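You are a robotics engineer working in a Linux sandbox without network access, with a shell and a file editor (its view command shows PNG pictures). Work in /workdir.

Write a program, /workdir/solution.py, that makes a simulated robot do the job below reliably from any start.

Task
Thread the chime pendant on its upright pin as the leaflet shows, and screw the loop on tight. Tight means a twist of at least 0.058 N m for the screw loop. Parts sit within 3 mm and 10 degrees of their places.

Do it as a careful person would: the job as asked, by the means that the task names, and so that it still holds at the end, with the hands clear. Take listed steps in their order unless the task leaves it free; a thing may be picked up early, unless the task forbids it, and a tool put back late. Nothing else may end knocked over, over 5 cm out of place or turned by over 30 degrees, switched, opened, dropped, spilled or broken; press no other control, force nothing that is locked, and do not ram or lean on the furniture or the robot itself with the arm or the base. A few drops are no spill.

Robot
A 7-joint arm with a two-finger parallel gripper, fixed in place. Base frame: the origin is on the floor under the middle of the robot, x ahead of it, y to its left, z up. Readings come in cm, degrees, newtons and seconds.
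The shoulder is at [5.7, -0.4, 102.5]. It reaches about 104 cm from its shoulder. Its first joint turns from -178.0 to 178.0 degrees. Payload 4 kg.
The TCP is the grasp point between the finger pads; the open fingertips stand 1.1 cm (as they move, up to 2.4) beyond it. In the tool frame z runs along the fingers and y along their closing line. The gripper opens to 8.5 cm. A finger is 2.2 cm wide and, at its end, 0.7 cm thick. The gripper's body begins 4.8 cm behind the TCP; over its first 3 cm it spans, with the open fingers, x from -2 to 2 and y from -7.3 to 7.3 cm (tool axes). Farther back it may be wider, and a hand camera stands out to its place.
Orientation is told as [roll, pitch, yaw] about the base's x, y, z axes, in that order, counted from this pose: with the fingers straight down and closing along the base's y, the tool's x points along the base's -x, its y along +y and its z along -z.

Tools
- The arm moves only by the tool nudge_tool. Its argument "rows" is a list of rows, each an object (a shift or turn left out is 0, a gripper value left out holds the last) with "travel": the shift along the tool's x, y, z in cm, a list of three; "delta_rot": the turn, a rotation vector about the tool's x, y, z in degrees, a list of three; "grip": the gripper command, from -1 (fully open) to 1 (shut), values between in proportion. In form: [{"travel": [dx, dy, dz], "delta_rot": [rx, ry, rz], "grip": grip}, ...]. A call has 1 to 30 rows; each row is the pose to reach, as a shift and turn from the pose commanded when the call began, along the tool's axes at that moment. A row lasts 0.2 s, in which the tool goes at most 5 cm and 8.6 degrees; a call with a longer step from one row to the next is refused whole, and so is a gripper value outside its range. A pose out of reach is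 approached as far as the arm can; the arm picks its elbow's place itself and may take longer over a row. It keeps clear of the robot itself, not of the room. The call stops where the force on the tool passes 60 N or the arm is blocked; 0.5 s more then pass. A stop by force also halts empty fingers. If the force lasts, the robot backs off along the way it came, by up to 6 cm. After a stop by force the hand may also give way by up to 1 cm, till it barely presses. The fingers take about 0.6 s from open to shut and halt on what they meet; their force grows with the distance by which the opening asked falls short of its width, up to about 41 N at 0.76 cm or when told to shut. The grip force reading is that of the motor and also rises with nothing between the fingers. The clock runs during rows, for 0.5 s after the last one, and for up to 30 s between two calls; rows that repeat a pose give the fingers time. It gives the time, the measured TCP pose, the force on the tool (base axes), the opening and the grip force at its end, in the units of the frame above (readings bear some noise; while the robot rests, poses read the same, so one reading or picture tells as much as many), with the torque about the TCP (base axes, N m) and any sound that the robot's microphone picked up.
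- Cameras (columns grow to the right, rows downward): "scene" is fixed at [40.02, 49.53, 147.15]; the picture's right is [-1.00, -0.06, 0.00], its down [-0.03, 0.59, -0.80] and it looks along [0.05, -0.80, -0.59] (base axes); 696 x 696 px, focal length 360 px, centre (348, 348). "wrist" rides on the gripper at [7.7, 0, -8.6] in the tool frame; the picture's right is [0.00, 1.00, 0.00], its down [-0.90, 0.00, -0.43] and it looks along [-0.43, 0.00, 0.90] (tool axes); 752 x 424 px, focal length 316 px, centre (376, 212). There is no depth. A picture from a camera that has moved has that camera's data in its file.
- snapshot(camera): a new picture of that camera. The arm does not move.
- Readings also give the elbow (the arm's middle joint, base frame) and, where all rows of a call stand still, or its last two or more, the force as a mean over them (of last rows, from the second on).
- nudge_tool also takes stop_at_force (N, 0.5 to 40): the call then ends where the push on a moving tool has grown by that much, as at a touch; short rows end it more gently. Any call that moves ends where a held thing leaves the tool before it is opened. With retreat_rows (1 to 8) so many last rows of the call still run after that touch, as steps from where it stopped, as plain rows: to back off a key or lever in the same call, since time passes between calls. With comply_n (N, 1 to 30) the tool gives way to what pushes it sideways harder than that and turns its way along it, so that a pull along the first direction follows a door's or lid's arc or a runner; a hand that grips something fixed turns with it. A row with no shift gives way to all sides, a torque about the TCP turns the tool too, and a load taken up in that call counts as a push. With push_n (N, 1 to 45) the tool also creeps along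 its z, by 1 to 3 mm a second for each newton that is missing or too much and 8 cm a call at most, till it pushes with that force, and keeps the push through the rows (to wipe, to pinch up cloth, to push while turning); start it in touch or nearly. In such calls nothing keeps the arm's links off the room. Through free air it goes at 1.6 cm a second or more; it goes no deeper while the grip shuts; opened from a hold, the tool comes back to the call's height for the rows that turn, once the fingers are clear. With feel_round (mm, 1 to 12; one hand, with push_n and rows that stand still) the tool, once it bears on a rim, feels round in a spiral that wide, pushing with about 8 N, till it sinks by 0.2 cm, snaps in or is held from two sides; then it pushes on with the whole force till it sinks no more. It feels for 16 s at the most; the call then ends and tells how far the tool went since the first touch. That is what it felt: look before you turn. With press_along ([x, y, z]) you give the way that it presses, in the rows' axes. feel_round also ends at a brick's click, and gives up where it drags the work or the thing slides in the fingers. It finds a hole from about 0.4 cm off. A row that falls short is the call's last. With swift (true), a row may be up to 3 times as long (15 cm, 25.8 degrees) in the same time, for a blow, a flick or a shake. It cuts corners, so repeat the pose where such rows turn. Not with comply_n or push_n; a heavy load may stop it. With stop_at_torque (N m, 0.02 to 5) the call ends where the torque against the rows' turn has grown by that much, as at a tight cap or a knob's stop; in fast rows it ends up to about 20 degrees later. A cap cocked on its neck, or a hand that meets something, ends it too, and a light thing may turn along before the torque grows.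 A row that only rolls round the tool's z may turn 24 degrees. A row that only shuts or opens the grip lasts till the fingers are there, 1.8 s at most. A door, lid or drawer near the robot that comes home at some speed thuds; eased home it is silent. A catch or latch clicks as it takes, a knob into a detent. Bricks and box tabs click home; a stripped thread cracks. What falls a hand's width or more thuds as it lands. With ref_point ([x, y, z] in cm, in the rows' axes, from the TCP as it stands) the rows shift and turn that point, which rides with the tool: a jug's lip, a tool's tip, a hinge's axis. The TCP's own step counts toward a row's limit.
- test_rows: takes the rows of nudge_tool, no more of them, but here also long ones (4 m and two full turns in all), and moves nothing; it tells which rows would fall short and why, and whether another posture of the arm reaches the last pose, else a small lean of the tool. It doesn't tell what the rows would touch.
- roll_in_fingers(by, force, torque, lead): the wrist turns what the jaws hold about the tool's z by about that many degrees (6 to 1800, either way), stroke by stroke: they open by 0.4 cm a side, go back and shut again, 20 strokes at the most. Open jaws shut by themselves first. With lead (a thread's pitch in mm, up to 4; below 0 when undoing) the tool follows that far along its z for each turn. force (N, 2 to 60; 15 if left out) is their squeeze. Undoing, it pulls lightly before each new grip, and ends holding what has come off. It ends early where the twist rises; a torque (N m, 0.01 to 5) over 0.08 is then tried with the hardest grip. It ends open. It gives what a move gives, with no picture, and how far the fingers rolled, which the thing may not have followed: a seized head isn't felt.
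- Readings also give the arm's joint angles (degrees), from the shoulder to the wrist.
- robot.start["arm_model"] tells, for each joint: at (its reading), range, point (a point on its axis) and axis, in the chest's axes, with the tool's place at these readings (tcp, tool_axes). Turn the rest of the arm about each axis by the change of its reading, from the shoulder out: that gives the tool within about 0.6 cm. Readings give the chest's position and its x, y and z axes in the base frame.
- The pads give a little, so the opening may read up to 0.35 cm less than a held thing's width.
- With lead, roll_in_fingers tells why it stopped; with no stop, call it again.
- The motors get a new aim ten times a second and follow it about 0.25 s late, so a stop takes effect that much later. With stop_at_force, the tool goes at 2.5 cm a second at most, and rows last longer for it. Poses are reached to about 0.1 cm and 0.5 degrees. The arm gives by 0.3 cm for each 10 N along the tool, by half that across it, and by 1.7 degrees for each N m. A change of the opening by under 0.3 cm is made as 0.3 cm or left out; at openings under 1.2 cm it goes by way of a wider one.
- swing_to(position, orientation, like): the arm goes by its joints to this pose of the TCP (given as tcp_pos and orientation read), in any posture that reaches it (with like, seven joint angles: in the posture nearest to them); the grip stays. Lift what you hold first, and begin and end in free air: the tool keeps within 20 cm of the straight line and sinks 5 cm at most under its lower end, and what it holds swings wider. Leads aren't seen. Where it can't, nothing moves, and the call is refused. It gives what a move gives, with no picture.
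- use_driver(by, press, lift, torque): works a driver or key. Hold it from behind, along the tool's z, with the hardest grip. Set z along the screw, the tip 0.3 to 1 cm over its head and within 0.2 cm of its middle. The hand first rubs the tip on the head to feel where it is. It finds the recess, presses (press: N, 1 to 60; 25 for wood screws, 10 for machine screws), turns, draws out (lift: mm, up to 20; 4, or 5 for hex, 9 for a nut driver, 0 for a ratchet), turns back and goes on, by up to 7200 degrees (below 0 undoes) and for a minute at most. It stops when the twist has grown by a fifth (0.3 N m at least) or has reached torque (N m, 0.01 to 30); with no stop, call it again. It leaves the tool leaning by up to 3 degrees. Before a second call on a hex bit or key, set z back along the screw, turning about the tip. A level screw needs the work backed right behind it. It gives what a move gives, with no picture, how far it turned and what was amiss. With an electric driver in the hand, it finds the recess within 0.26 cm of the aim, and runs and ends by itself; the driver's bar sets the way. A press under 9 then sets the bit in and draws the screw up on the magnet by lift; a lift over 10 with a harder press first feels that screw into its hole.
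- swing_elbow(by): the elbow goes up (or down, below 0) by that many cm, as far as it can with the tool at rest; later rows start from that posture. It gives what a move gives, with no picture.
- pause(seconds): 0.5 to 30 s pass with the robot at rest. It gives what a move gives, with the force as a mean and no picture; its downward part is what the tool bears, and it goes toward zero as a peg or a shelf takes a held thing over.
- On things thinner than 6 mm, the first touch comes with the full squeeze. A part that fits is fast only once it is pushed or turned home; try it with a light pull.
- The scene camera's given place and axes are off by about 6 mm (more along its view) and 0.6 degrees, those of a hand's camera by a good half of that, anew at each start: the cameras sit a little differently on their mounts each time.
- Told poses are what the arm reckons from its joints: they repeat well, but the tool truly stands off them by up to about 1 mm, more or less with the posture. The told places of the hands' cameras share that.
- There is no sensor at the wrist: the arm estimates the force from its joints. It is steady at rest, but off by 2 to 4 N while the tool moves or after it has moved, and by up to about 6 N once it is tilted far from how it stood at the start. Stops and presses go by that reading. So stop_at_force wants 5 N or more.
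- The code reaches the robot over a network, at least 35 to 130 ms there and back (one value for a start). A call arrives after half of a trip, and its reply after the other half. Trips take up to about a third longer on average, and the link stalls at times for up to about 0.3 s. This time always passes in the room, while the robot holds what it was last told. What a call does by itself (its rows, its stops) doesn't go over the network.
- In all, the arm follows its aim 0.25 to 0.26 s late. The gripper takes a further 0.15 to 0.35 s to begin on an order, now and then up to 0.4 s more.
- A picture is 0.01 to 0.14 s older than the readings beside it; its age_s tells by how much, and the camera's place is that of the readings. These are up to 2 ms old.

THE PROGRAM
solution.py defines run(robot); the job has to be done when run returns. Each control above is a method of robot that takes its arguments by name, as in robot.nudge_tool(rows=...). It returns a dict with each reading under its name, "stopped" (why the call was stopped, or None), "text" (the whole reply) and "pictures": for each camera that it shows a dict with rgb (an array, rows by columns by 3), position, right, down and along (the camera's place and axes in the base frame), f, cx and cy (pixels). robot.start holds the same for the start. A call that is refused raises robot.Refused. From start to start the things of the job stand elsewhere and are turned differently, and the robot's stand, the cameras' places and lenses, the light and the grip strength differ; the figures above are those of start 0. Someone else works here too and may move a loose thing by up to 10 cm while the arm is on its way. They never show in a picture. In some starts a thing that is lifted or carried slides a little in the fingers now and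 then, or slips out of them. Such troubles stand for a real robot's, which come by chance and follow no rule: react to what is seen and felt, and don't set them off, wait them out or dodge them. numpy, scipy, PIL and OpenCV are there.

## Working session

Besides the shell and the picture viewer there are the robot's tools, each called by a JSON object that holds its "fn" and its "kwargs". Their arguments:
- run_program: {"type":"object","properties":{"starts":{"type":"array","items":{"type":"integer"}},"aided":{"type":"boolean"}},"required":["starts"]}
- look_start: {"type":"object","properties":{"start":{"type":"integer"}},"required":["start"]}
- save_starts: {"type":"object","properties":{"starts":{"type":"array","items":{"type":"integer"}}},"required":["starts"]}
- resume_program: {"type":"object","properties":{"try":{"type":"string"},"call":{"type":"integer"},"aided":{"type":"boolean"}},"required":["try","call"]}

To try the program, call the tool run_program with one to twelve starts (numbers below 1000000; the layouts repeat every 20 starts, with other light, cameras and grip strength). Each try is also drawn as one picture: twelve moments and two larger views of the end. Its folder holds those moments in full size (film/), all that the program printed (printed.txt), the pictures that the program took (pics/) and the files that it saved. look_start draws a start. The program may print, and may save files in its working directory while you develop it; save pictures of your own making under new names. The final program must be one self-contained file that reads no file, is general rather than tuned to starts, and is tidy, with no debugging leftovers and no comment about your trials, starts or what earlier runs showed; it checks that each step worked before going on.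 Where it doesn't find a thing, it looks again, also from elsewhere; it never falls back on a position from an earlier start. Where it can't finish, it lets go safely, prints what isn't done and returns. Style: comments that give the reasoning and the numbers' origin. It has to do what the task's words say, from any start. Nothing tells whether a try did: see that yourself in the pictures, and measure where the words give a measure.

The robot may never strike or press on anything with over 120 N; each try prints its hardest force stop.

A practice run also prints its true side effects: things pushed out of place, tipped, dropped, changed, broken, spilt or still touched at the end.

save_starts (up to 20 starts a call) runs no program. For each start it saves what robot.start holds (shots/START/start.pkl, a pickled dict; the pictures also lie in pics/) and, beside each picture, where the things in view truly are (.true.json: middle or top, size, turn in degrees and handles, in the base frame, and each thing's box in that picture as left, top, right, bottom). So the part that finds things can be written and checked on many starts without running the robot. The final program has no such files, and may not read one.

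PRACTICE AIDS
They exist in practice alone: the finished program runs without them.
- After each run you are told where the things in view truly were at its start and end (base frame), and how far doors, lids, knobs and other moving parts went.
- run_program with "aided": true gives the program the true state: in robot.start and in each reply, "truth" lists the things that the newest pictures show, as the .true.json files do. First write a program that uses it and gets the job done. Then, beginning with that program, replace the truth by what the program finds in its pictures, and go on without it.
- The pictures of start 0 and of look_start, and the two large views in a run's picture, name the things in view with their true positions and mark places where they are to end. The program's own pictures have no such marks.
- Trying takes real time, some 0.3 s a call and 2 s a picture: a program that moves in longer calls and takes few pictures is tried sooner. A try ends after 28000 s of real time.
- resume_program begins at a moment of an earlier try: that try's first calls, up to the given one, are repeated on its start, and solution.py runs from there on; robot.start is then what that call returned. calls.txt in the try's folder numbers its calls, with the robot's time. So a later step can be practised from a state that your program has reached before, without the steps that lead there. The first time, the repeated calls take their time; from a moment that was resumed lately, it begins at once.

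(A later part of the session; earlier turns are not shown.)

View /workdir/view/scenes.png

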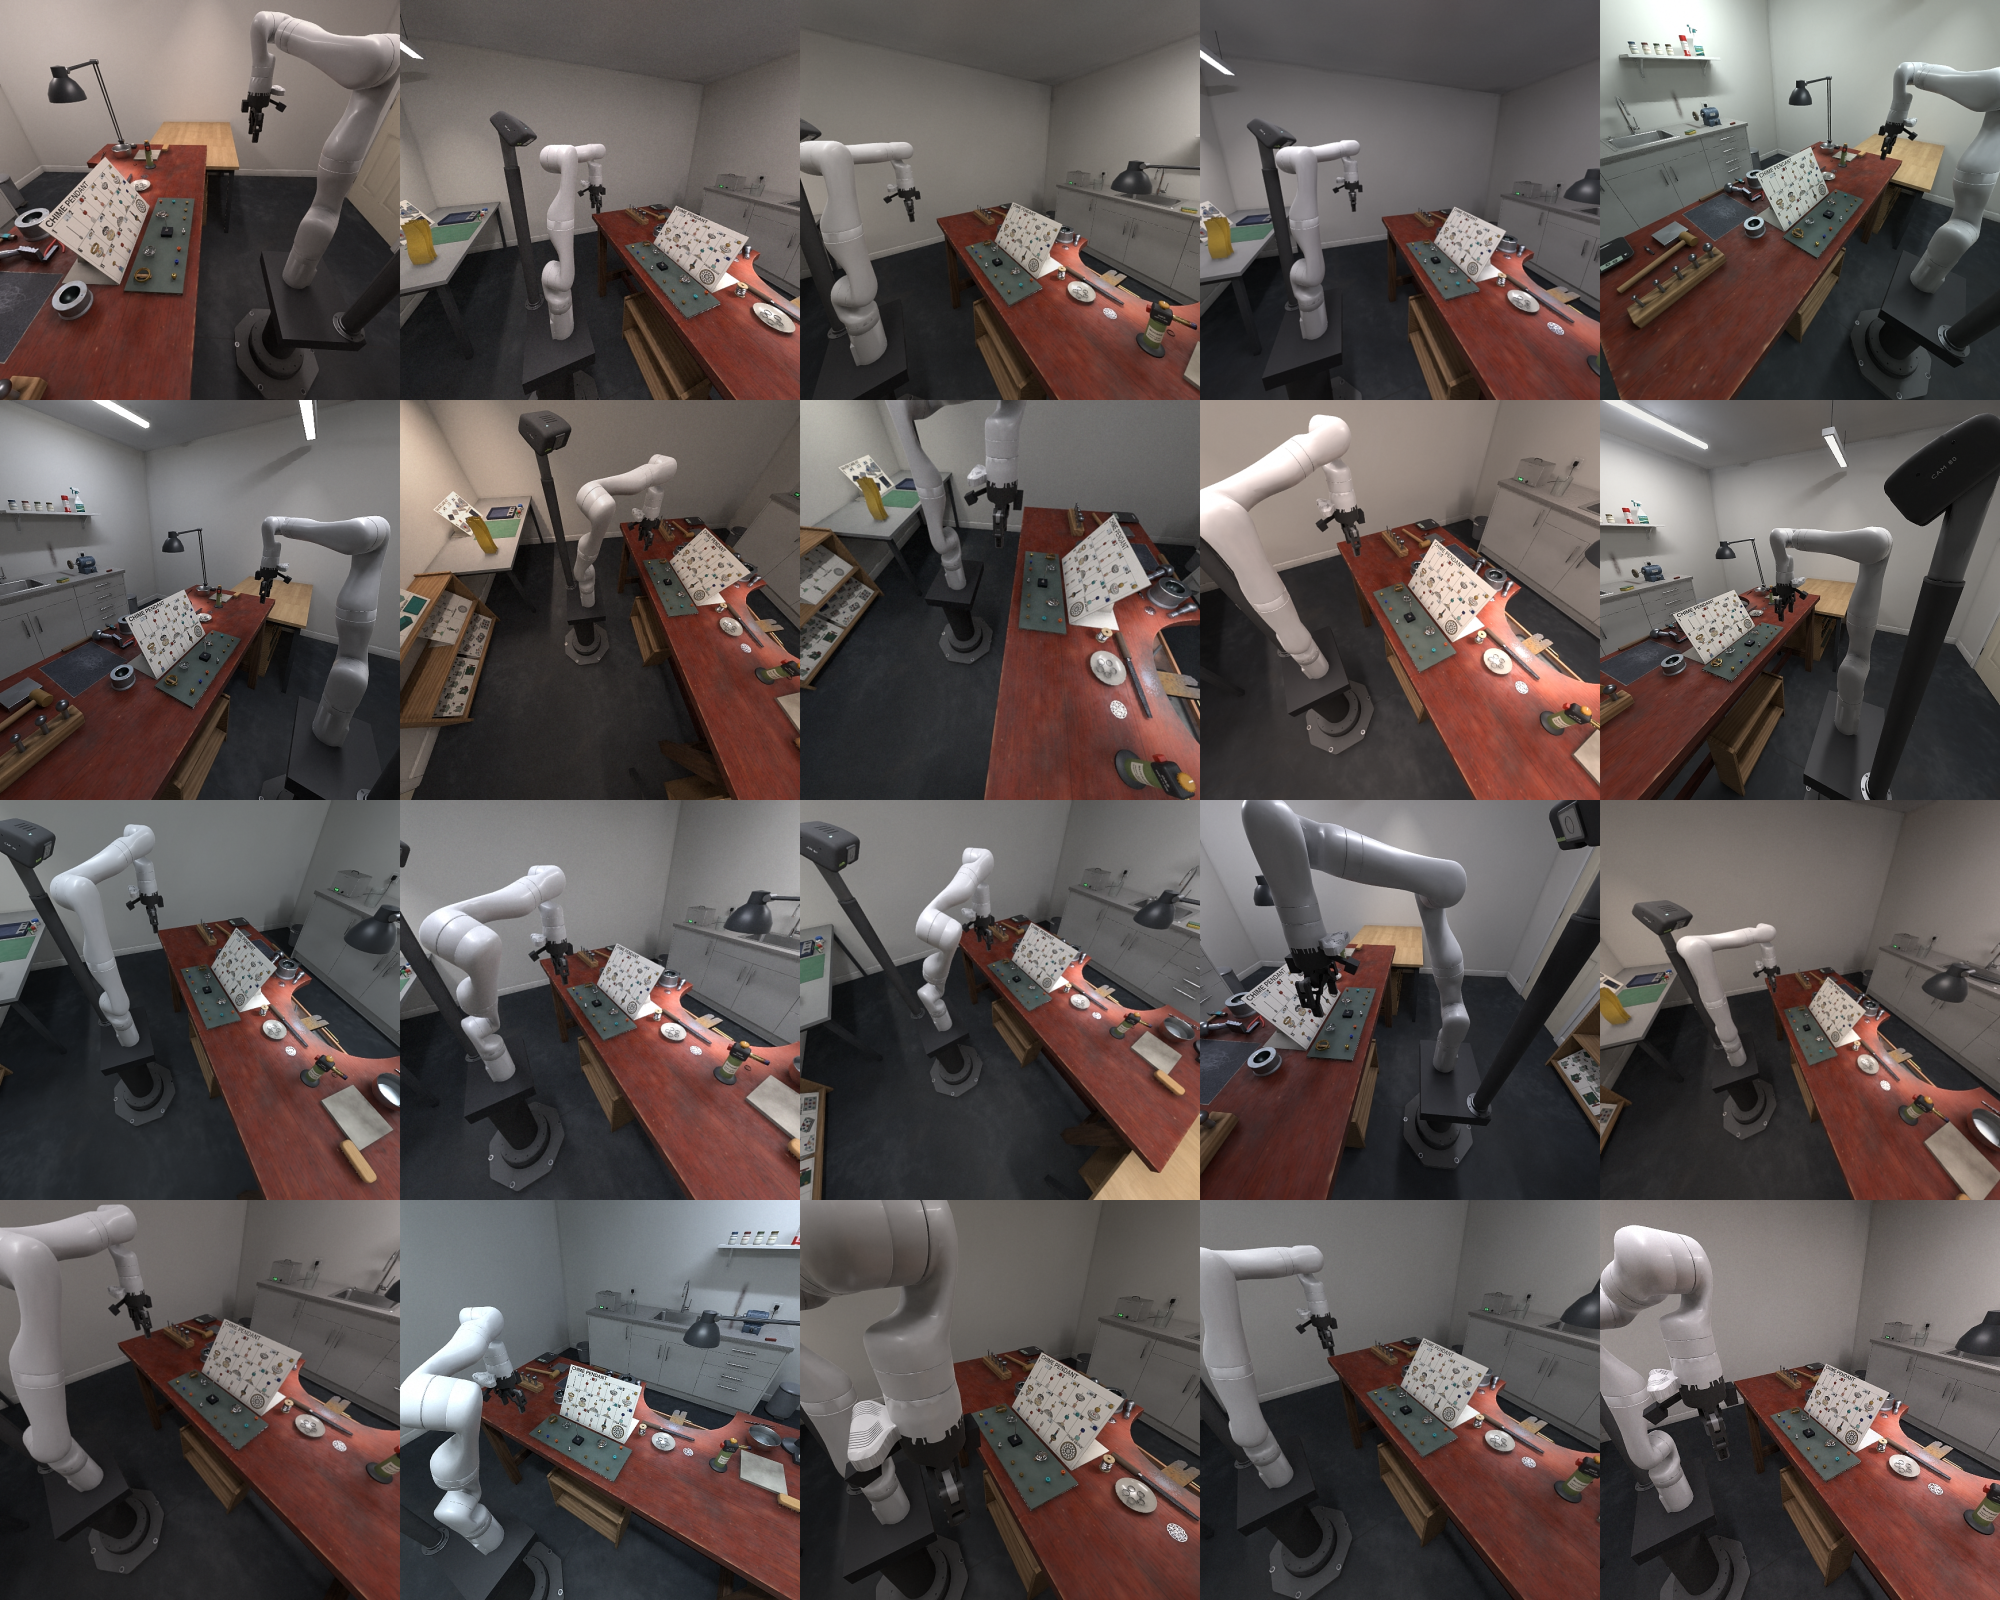

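View /workdir/view/wrists.png

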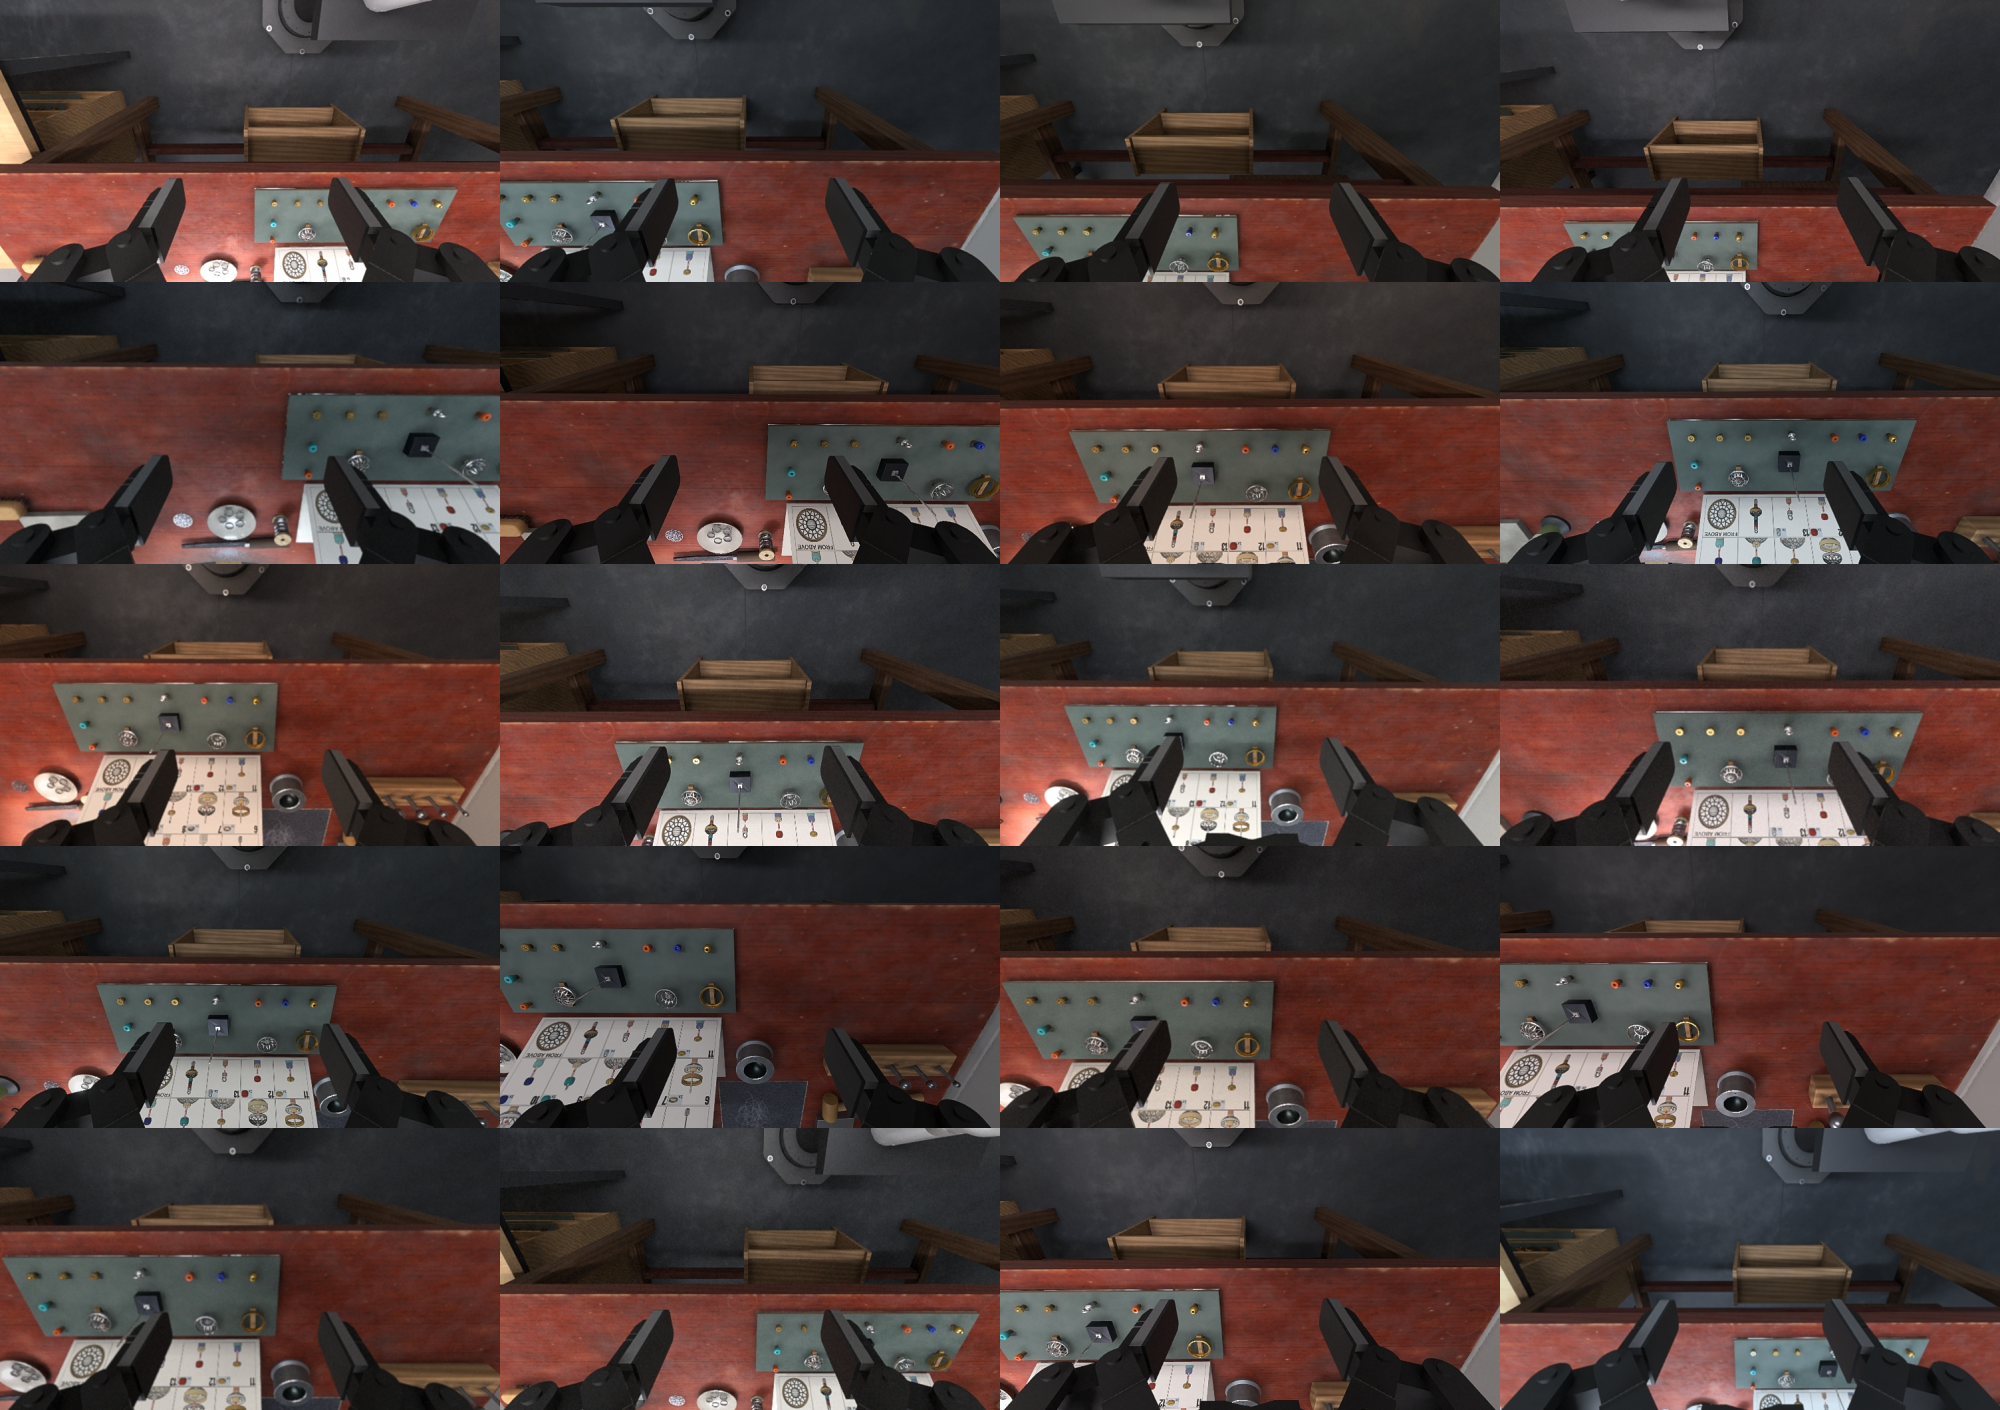

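```bash
cd /workdir && cat > lib0.py <<'EOF'
import numpy as np, cv2, pickle
from scipy.spatial.transform import Rotation as Rot
R0=np.diag([-1.,1,-1])
def ori(r=0,p=0,y=0): return Rot.from_euler('xyz',[r,p,y],degrees=True).as_matrix()@R0
class Arm:
    def __init__(s,robot):
        s.r=robot; s.last=robot.start; s.n=0; s.shots=[]
    def pose(s): return np.array(s.last['tcp_pos'],float), ori(*s.last['orientation'])
    def move(s,p,R=None,grip=None,step=4.0,rstep=7.0,hold=1,**kw):
        p0,Ra=s.pose(); R=Ra if R is None else R
        d=Ra.T@(np.array(p,float)-p0); rv=Rot.from_matrix(Ra.T@R).as_rotvec(degrees=True)
        n=max(1,int(np.ceil(max(np.linalg.norm(d)/step,np.linalg.norm(rv)/rstep))))
        rows=[]
        for i in list(range(1,n+1))+[n]*hold:
            row={'travel':list(map(float,d*i/n)),'delta_rot':list(map(float,rv*i/n))}
            if grip is not None: row['grip']=grip
            rows.append(row)
        s.last=s.r.nudge_tool(rows=rows,**kw); return s.last
    def snap(s,name,cam='wrist'):
        r=s.r.snapshot(camera=cam); p=r['pictures'][cam]
        s.shots.append(dict(name=name,pic=p,pose=s.pose(),width=s.last['width']))
        pickle.dump(s.shots,open('shots.pkl','wb'))
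        cv2.imwrite(f'my_{name}.png',p['rgb'][...,::-1]); return p
EOF
cat lib0.py > solution.py; cat >> solution.py <<'EOF'
def run(robot):
    a=Arm(robot)
    pin=np.array([55.5,-5,0])
    def look(name,cam,pitch,yaw=0):
        R=ori(0,pitch,yaw); p=np.array(cam)-R@np.array([7.7,0,-8.6])
        r=a.move(p,R); print(name,p,r['text'], list(r['pictures'])); a.snap(name)
    a.move([45,-5,122],ori())
    look('leaf',[50,-4.2,122],-20)
    for j,y in enumerate((8,-4.2,-16)):
        look(f'leafT{j}',[61,y,120],-20)
    for j,y in enumerate((-16,-4.2,8)):
        look(f'leafB{j}',[56,y,114],-20)
    a.move([50,0,115],ori())
    for j,y in enumerate((12,4,-5,-15,-22)):
        look(f'near{j}',[42,y,106 if j!=2 else 113],0)
        a.move(a.pose()[0]+[-3,0,0])
EOF
```

```text
(no output)
```

{"fn": "run_program", "kwargs": {"starts": [0]}}

```text
start 0: the program ran to its end; ended at 30 s after 31 calls; force stops 0; side effects: none; picture: runs/003_start0/film.png
truly, at the start (base frame, cm): carnelian bead middle [50.0, 3.0, 92.3], turned -90.0 degrees; fluted spacer middle [50.0, -13.0, 92.1], turned -90.0 degrees; pierced dome middle [59.5, 5.0, 92.6], turned -90.0 degrees; chime ball middle [50.0, 13.5, 92.6], turned -90.0 degrees; gilt band middle [59.5, 13.5, 92.3], turned -90.0 degrees; pierced dome middle [59.5, -15.0, 92.6], turned -90.0 degrees; fluted spacer middle [50.0, -18.2, 92.1], turned -90.0 degrees; turquoise bead middle [55.9, -23.5, 92.4], turned -90.0 degrees; lapis bead middle [50.0, 8.2, 92.3], turned -90.0 degrees; fluted spacer middle [50.0, -23.5, 92.1], turned -90.0 degrees; carnelian bead middle [61.7, -23.5, 92.3], turned -90.0 degrees; screw loop middle [49.3, -5.0, 93.0], turned -90.0 degrees
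truly, at the end (base frame, cm): carnelian bead middle [50.0, 3.0, 92.3], turned -90.0 degrees; fluted spacer middle [50.0, -13.0, 92.1], turned -90.0 degrees; pierced dome middle [59.5, 5.0, 92.6], turned -90.0 degrees; chime ball middle [50.0, 13.5, 92.6], turned -90.0 degrees; gilt band middle [59.5, 13.5, 92.3], turned -90.0 degrees; pierced dome middle [59.5, -15.0, 92.6], turned -90.0 degrees; fluted spacer middle [50.0, -18.2, 92.1], turned -90.0 degrees; turquoise bead middle [55.9, -23.5, 92.4], turned -90.0 degrees; lapis bead middle [50.0, 8.2, 92.3], turned -90.0 degrees; fluted spacer middle [50.0, -23.5, 92.1], turned -90.0 degrees; carnelian bead middle [61.7, -23.5, 92.3], turned -90.0 degrees; screw loop middle [49.3, -5.0, 93.0], turned -90.0 degrees; pendant pin middle [55.5, -5.0, 96.8], turned -90.0 degrees; bead board middle [55.5, -5.0, 91.4], turned -90.0 degrees; pendant leaflet middle [75.3, -3.1, 102.0], turned -89.0 degrees; parts dish middle [75.5, -38.0, 90.9], turned -90.0 degrees
truly, parts that move: chain-nose pliers handle turns from 0 (shut) to 28 (open) degrees: 0 at the start, 0 to 0 on the way, 0 at the end
, 0.1, -0.2]
wrist_torque: [0.1, 0.18, -0.03]
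width: 8.52
grip_force: 0.0
joint angles: [32.7, 29.8, 42.6, 69.1, -22.0, 68.3, -172.8]
elbow: [24.29, 10.91, 138.8]
joints allow a turn about the tool's z of: [10.0, -360.0]
chest position: [-0.01, 0.0, 102.46]
chest axes: [[1.0, 0.0001, 0.0], [-0.0001, 1.0, 0.0], [0.0, 0.0, 1.0]] []
near0 [49.7 12.  97.4] t: 18.5
tcp_pos: [49.74, 11.99, 97.45]
orientation: [0.0, 0.0, -0.4]
force: [2.0, 0.5, 0.6]
wrist_torque: [-0.07, 0.31, 0.13]
width: 8.52
grip_force: 0.0
joint angles: [45.9, 27.6, 46.5, 91.8, -21.0, 69.7, -175.6]
elbow: [20.4, 13.8, 139.5]
joints allow a turn about the tool's z of: [40.0, -360.0]
chest position: [-0.01, 0.0, 102.46]
chest axes: [[1.0, 0.0, 0.0], [0.0, 1.0, 0.0], [0.0, 0.0, 1.0]] []
near1 [49.7  4.  97.4] t: 21.1
tcp_pos: [49.73, 3.99, 97.42]
orientation: [0.2, 0.2, 0.2]
force: [-0.5, 0.2, -0.3]
wrist_torque: [-0.14, 0.04, -0.02]
width: 8.52
grip_force: 0.1
joint angles: [41.0, 27.8, 54.1, 94.7, -23.9, 70.1, -161.4]
elbow: [21.7, 12.59, 139.4]
joints allow a turn about the tool's z of: [50.0, -360.0]
chest position: [-0.01, 0.0, 102.46]
chest axes: [[1.0, 0.0, 0.0], [0.0, 1.0, 0.0], [0.0, 0.0, 1.0]] []
near2 [ 49.7  -5.  104.4] t: 23.7
tcp_pos: [49.71, -5.04, 104.52]
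orientation: [0.2, 0.1, 0.2]
force: [-0.9, 0.1, 0.8]
wrist_torque: [0.0, 0.03, 0.02]
width: 8.52
grip_force: 0.0
joint angles: [30.4, 24.4, 56.5, 85.5, -20.5, 81.2, -152.9]
elbow: [21.8, 8.31, 140.59]
joints allow a turn about the tool's z of: [60.0, -360.0]
chest position: [-0.01, 0.0, 102.46]
chest axes: [[1.0, -0.0001, 0.0], [0.0001, 1.0, 0.0], [0.0, 0.0, 1.0]] []
near3 [ 49.7 -15.   97.4] t: 26.5
tcp_pos: [49.61, -15.12, 97.47]
orientation: [-0.4, 0.1, -0.3]
force: [0.1, -0.4, 1.0]
wrist_torque: [-0.04, 0.13, 0.04]
width: 8.52
grip_force: 0.0
joint angles: [15.1, 30.8, 53.8, 90.4, -25.3, 71.9, -137.5]
elbow: [27.41, 4.91, 138.4]
joints allow a turn about the tool's z of: [70.0, -360.0]
chest position: [-0.01, 0.0, 102.46]
chest axes: [[1.0, -0.0001, 0.0], [0.0001, 1.0, 0.0], [0.0, 0.0, 1.0]] []
near4 [ 49.7 -22.   97.4] t: 28.8
tcp_pos: [49.64, -21.98, 97.4]
orientation: [0.1, 0.1, -0.2]
force: [0.9, -2.1, 0.6]
wrist_torque: [0.19, 0.37, -0.06]
width: 8.52
grip_force: 0.0
joint angles: [4.1, 34.2, 52.2, 84.7, -27.4, 74.7, -129.6]
elbow: [30.09, 0.91, 137.01]
joints allow a turn about the tool's z of: [70.0, -360.0]
chest position: [-0.01, 0.0, 102.46]
chest axes: [[1.0, -0.0001, 0.0], [0.0001, 1.0, 0.0], [0.0, 0.0, 1.0]] []
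```

```bash
cd /workdir && ls -R runs/003_start0 | head -80; cat runs/003_start0/calls.txt | cut -c1-200; head -100 runs/003_start0/printed.txt
```

```text
runs/003_start0:
calls.txt
film
film.png
my_leaf.png
my_leafB0.png
my_leafB1.png
my_leafB2.png
my_leafT0.png
my_leafT1.png
my_leafT2.png
my_near0.png
my_near1.png
my_near2.png
my_near3.png
my_near4.png
pics
printed.txt
shots.pkl
solution.py

runs/003_start0/film:
00_0s.png
01_6s.png
02_6s.png
03_13s.png
04_13s.png
05_19s.png
06_19s.png
07_24s.png
08_24s.png
09_29s.png
10_29s.png
11_30s.png

runs/003_start0/pics:
000_scene.json
000_scene.png
000_wrist.json
000_wrist.png
003_wrist.json
003_wrist.png
006_wrist.json
006_wrist.png
008_wrist.json
008_wrist.png
010_wrist.json
010_wrist.png
012_wrist.json
012_wrist.png
015_wrist.json
015_wrist.png
017_wrist.json
017_wrist.png
021_wrist.json
021_wrist.png
024_wrist.json
024_wrist.png
028_wrist.json
028_wrist.png
031_wrist.json
031_wrist.png
035_wrist.json
035_wrist.png
1 2.4 s nudge_tool
2 4.2 s nudge_tool
3 4.3 s snapshot
4 6.3 s nudge_tool
5 6.4 s snapshot
6 8.1 s nudge_tool
7 8.2 s snapshot
8 9.8 s nudge_tool
9 9.9 s snapshot
10 11.2 s nudge_tool
11 11.3 s snapshot
12 12.7 s nudge_tool
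13 12.8 s snapshot
14 14.4 s nudge_tool
15 14.6 s snapshot
16 16.4 s nudge_tool
17 18.5 s nudge_tool
18 18.6 s snapshot
19 19.7 s nudge_tool
20 21.1 s nudge_tool
21 21.2 s snapshot
22 22.3 s nudge_tool
23 23.7 s nudge_tool
24 23.8 s snapshot
25 24.9 s nudge_tool
26 26.5 s nudge_tool
27 26.6 s snapshot
28 27.6 s nudge_tool
29 28.8 s nudge_tool
30 28.9 s snapshot
31 30.0 s nudge_tool
leaf [ 60.17700641  -4.2        116.55219856] t: 4.2
tcp_pos: [60.13, -4.27, 116.47]
orientation: [0.1, -19.8, -0.4]
force: [-0.1, -0.3, 0.7]
wrist_torque: [0.03, 0.11, 0.04]
width: 8.52
grip_force: 0.0
joint angles: [-3.4, 17.2, 3.4, 67.4, -3.2, 75.7, -173.6]
elbow: [18.5, -1.3, 142.69]
joints allow a turn about the tool's z of: [0.0, -360.0]
chest position: [-0.01, 0.0, 102.46]
chest axes: [[1.0, 0.0, 0.0], [0.0, 1.0, 0.0], [0.0, 0.0, 1.0]] []
leafT0 [ 71.17700641   8.         114.55219856] t: 6.3
tcp_pos: [71.17, 8.06, 114.72]
orientation: [0.1, -20.3, 0.0]
force: [1.2, -1.1, 1.2]
wrist_torque: [0.13, 0.31, -0.02]
width: 8.52
grip_force: 0.1
joint angles: [23.6, 37.6, 41.8, 43.0, -26.7, 85.4, -175.7]
elbow: [30.1, 9.81, 135.49]
joints allow a turn about the tool's z of: [0.0, -360.0]
chest position: [-0.01, 0.0, 102.46]
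chest axes: [[1.0, 0.0001, 0.0], [-0.0001, 1.0, 0.0], [0.0, 0.0, 1.0]] []
leafT1 [ 71.17700641  -4.2        114.55219856] t: 8.1
tcp_pos: [71.25, -4.29, 114.51]
orientation: [0.0, -19.8, 0.0]
force: [2.6, -0.3, 0.2]
wrist_torque: [-0.1, 0.36, -0.09]
width: 8.52
grip_force: 0.1
joint angles: [10.3, 37.2, 39.9, 43.5, -29.3, 86.0, -163.7]
elbow: [31.49, 3.91, 135.8]
joints allow a turn about the tool's z of: [10.0, -360.0]
chest position: [-0.01, 0.0, 102.46]
chest axes: [[1.0, -0.0001, 0.0], [0.0001, 1.0, 0.0], [0.0, 0.0, 1.0]] []
leafT2 [ 71.17700641 -16.         114.55219856] t: 9.8
tcp_pos: [71.11, -15.96, 114.56]
orientation: [-0.1, -20.3, 0.1]
force: [-0.4, 0.1, 0.0]
wrist_torque: [-0.04, 0.22, -0.02]
width: 8.52
grip_force: 0.0
joint angles: [-4.5, 40.2, 37.4, 37.0, -33.4, 89.3, -154.2]
elbow: [33.31, -2.8, 134.3]
joints allow a turn about the tool's z of: [20.0, -340.0]
chest position: [-0.01, 0.0, 102.46]
chest axes: [[1.0, -0.0001, 0.0], [0.0001, 1.0, 0.0], [0.0, 0.0, 1.0]] []
leafB0 [ 66.17700641 -16.         108.55219856] t: 11.2
tcp_pos: [66.15, -15.96, 108.53]
orientation: [0.0, -19.8, 0.2]
force: [1.5, -1.8, 0.5]
wrist_torque: [0.23, 0.43, 0.01]
width: 8.52
grip_force: 0.0
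joint angles: [2.0, 32.0, 38.3, 64.1, -30.0, 73.1, -146.3]
elbow: [28.59, 0.09, 137.99]
joints allow a turn about the tool's z of: [30.0, -350.0]
chest position: [-0.01, 0.0, 102.46]
chest axes: [[1.0, 0.0, 0.0], [0.0, 1.0, 0.0], [0.0, 0.0, 1.0]] []
leafB1 [ 66.17700641  -4.2        108.55219856] t: 12.7
tcp_pos: [66.27, -4.19, 108.68]
orientation: [0.1, -20.0, -0.2]
force: [1.4, 0.1, 0.0]
wrist_torque: [-0.14, 0.32, -0.09]
width: 8.52
grip_force: 0.1
joint angles: [18.5, 29.0, 41.6, 69.6, -26.0, 69.2, -158.8]
elbow: [25.9, 5.91, 139.08]
joints allow a turn about the tool's z of: [20.0, -360.0]
chest position: [-0.01, 0.0, 102.46]
chest axes: [[1.0, 0.0001, 0.0], [-0.0001, 1.0, 0.0], [0.0, 0.0, 1.0]] []
leafB2 [ 66.17700641   8.         108.55219856] t: 14.4
tcp_pos: [66.17, 7.97, 108.51]
orientation: [-0.1, -20.0, 0.2]
force: [1.3, 0.1, -0.2]
wrist_torque: [0.1, 0.18, -0.03]
width: 8.52
grip_force: 0.0
joint angles: [32.7, 29.8, 42.6, 69.1, -22.0, 68.3, -172.8]
elbow: [24.29, 10.91, 138.8]
joints allow a turn about the tool's z of: [10.0, -360.0]
chest position: [-0.01, 0.0, 102.46]
chest axes: [[1.0, 0.0001, 0.0], [-0.0001, 1.0, 0.0], [0.0, 0.0, 1.0]] []
near0 [49.7 12.  97.4] t: 18.5
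tcp_pos: [49.74, 11.99, 97.45]
orientation: [0.0, 0.0, -0.4]
force: [2.0, 0.5, 0.6]
wrist_torque: [-0.07, 0.31, 0.13]
width: 8.52
grip_force: 0.0
joint angles: [45.9, 27.6, 46.5, 91.8, -21.0, 69.7, -175.6]
elbow: [20.4, 13.8, 139.5]
joints allow a turn about the tool's z of: [40.0, -360.0]
chest position: [-0.01, 0.0, 102.46]
chest axes: [[1.0, 0.0, 0.0], [0.0, 1.0, 0.0], [0.0, 0.0, 1.0]] []
near1 [49.7  4.  97.4] t: 21.1
tcp_pos: [49.73, 3.99, 97.42]
orientation: [0.2, 0.2, 0.2]
force: [-0.5, 0.2, -0.3]
```

View /workdir/runs/003_start0/film.png

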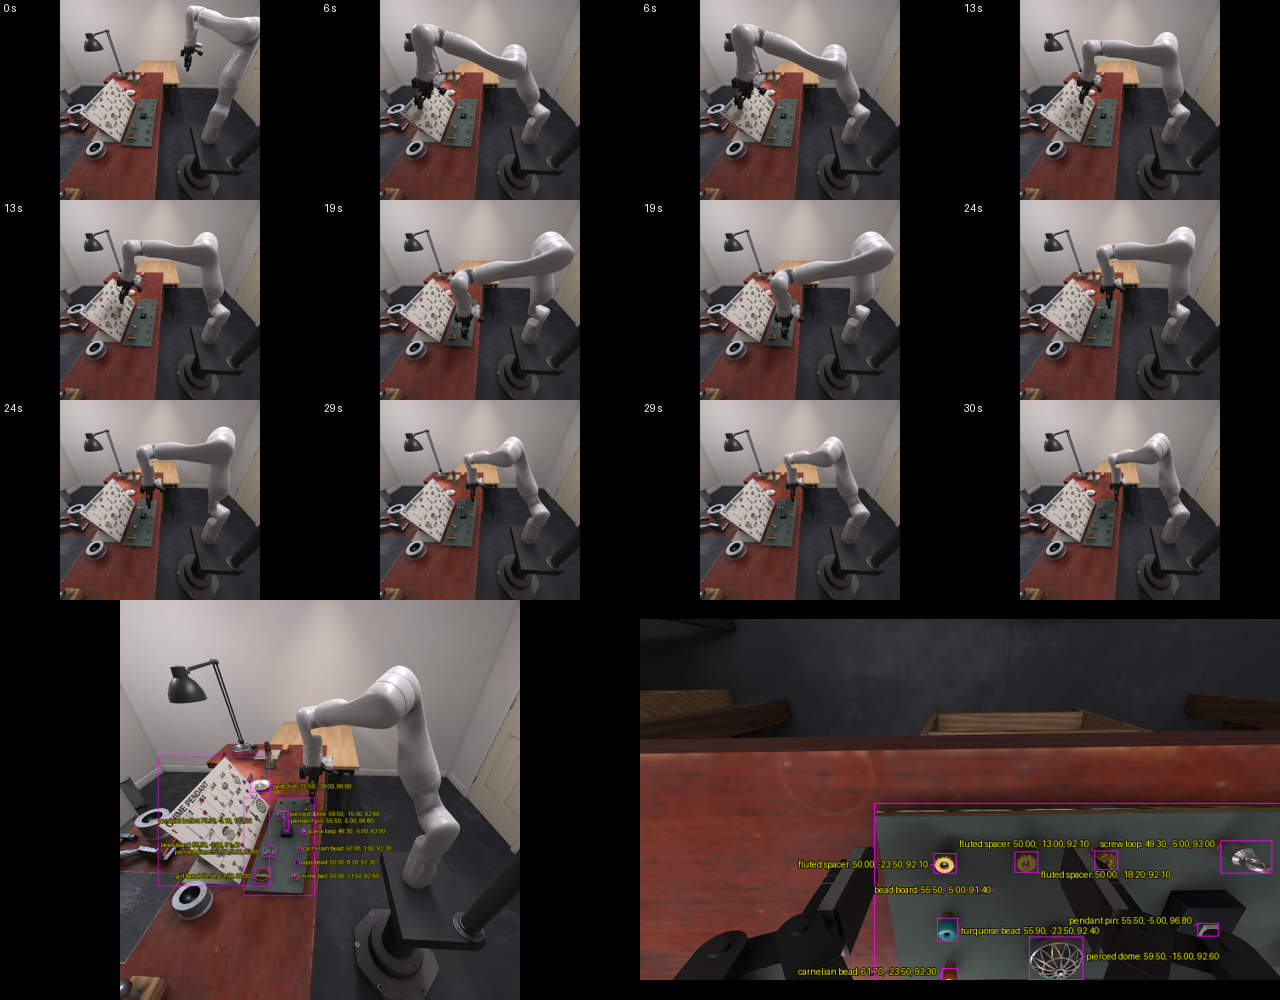

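```bash
cd /workdir && python3 -c "
import cv2,numpy as np
d='runs/003_start0/'
f=lambda n: cv2.rotate(cv2.imread(d+'my_'+n+'.png'),cv2.ROTATE_180)
cv2.imwrite('view/leaf.png',cv2.resize(f('leaf'),None,fx=2.4,fy=2.4,interpolation=cv2.INTER_CUBIC))
cv2.imwrite('view/leafT.png',np.vstack([np.hstack([f('leafT%d'%i),f('leafB%d'%(2-i))]) for i in range(3)]))
"
```

```text
(no output)
```

View /workdir/view/leaf.png

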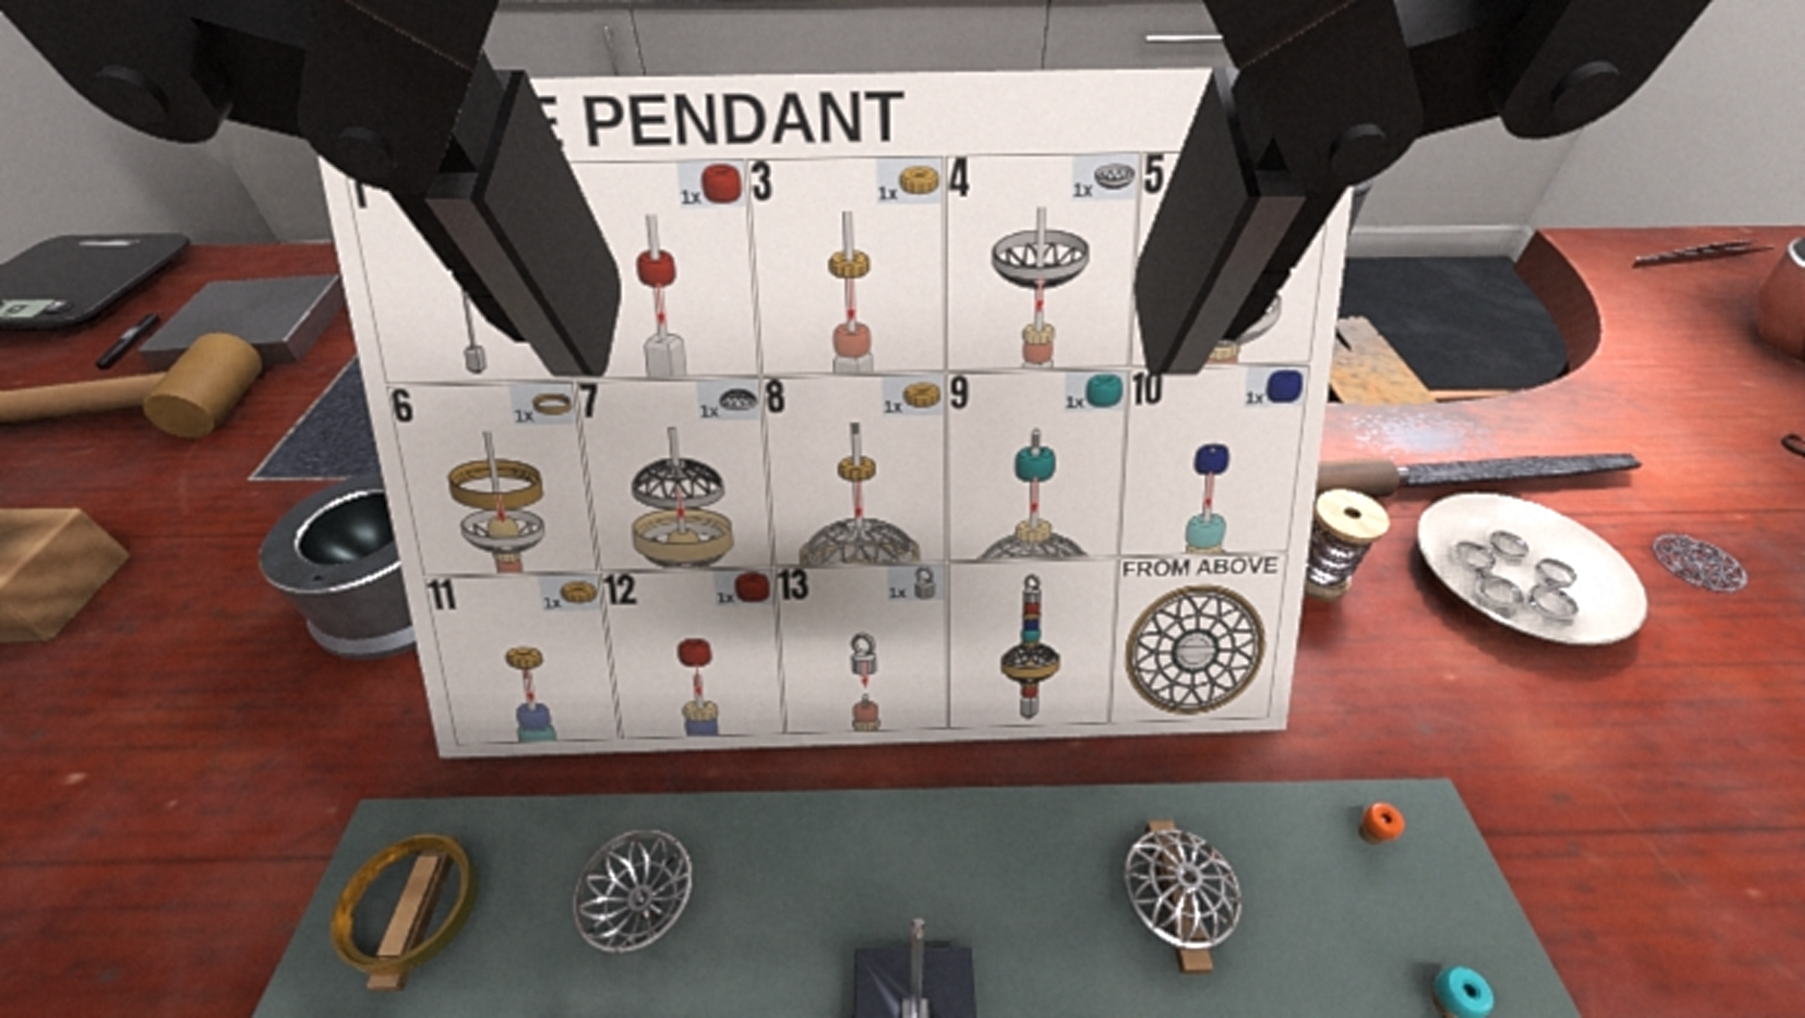

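View /workdir/view/leafT.png

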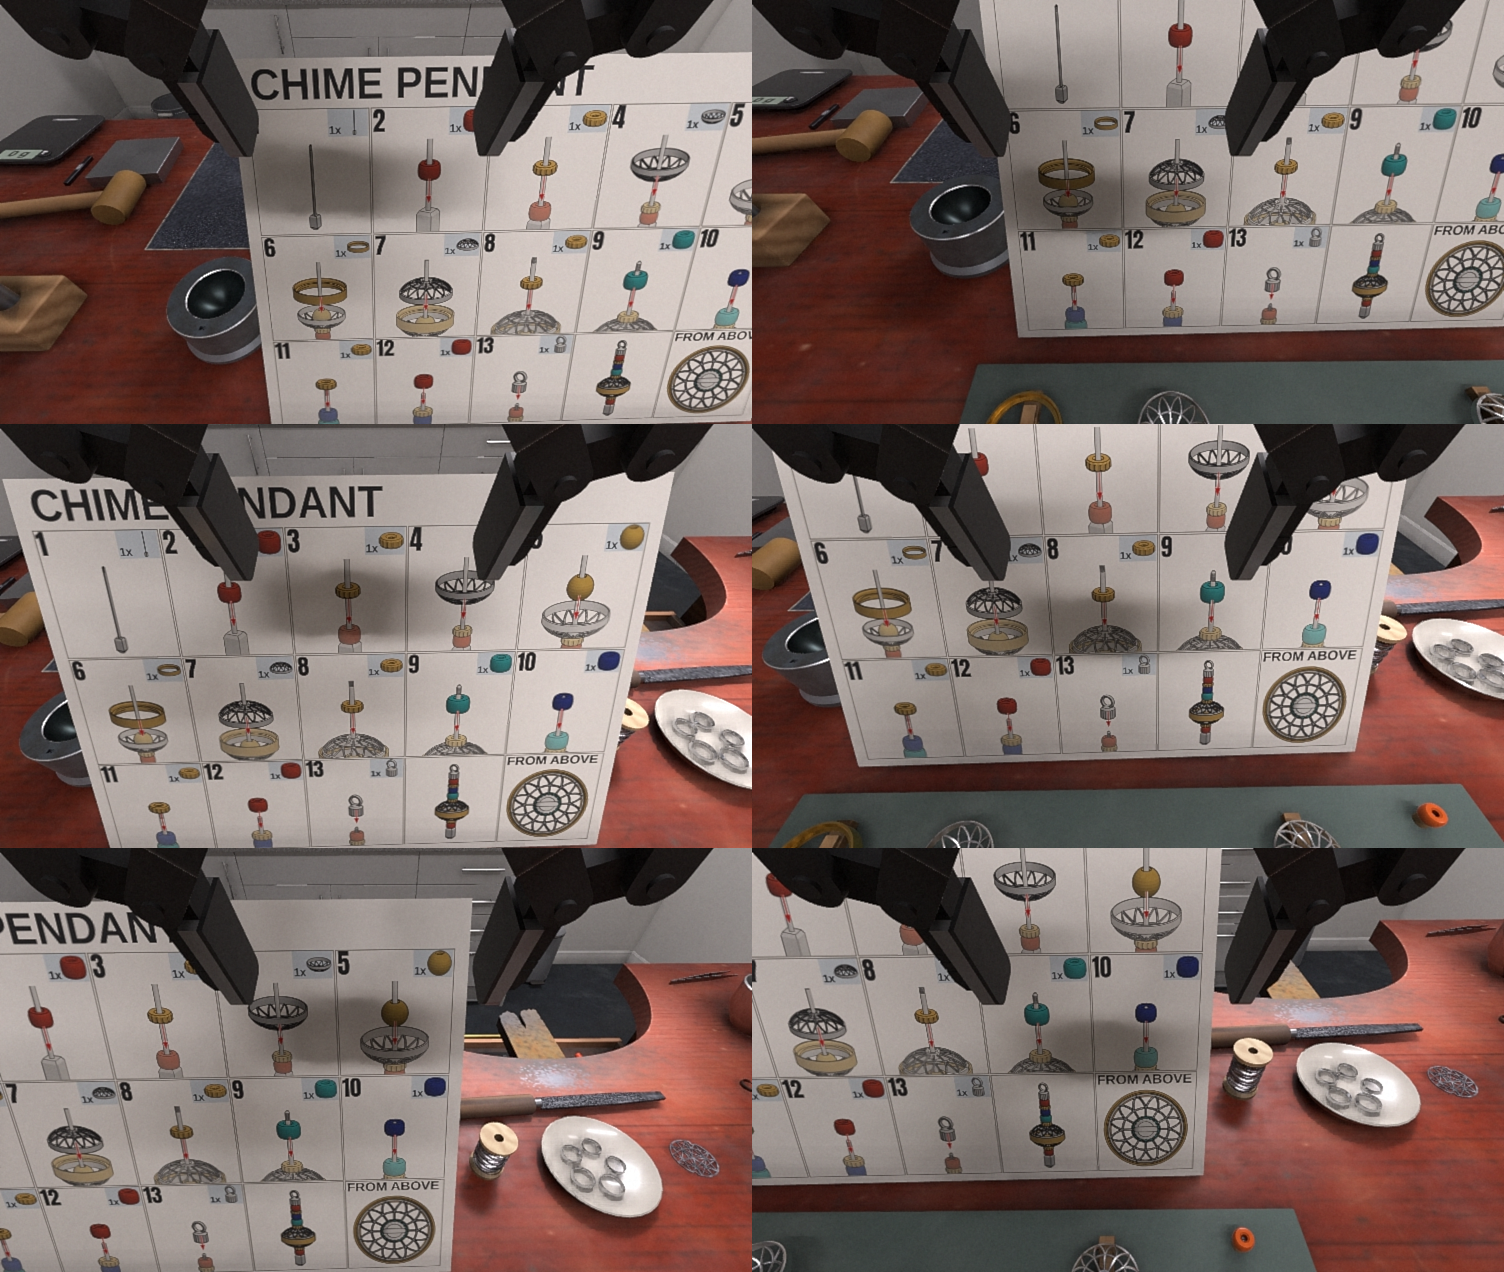

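```bash
cd /workdir && python3 -c "
import cv2,numpy as np
d='runs/003_start0/'
f=lambda n: cv2.rotate(cv2.imread(d+'my_'+n+'.png'),cv2.ROTATE_180)
cv2.imwrite('view/near.png',np.vstack([np.hstack([f('near0'),f('near1')]),np.hstack([f('near2'),f('near3')]),np.hstack([f('near4'),f('near4')*0])]))
a=f('leafB1')[200:345,380:620]; b=f('leafT1')[90:340,80:660]
cv2.imwrite('view/leafz.png',cv2.resize(a,None,fx=6,fy=6,interpolation=cv2.INTER_CUBIC))
"
```

```text
(no output)
```

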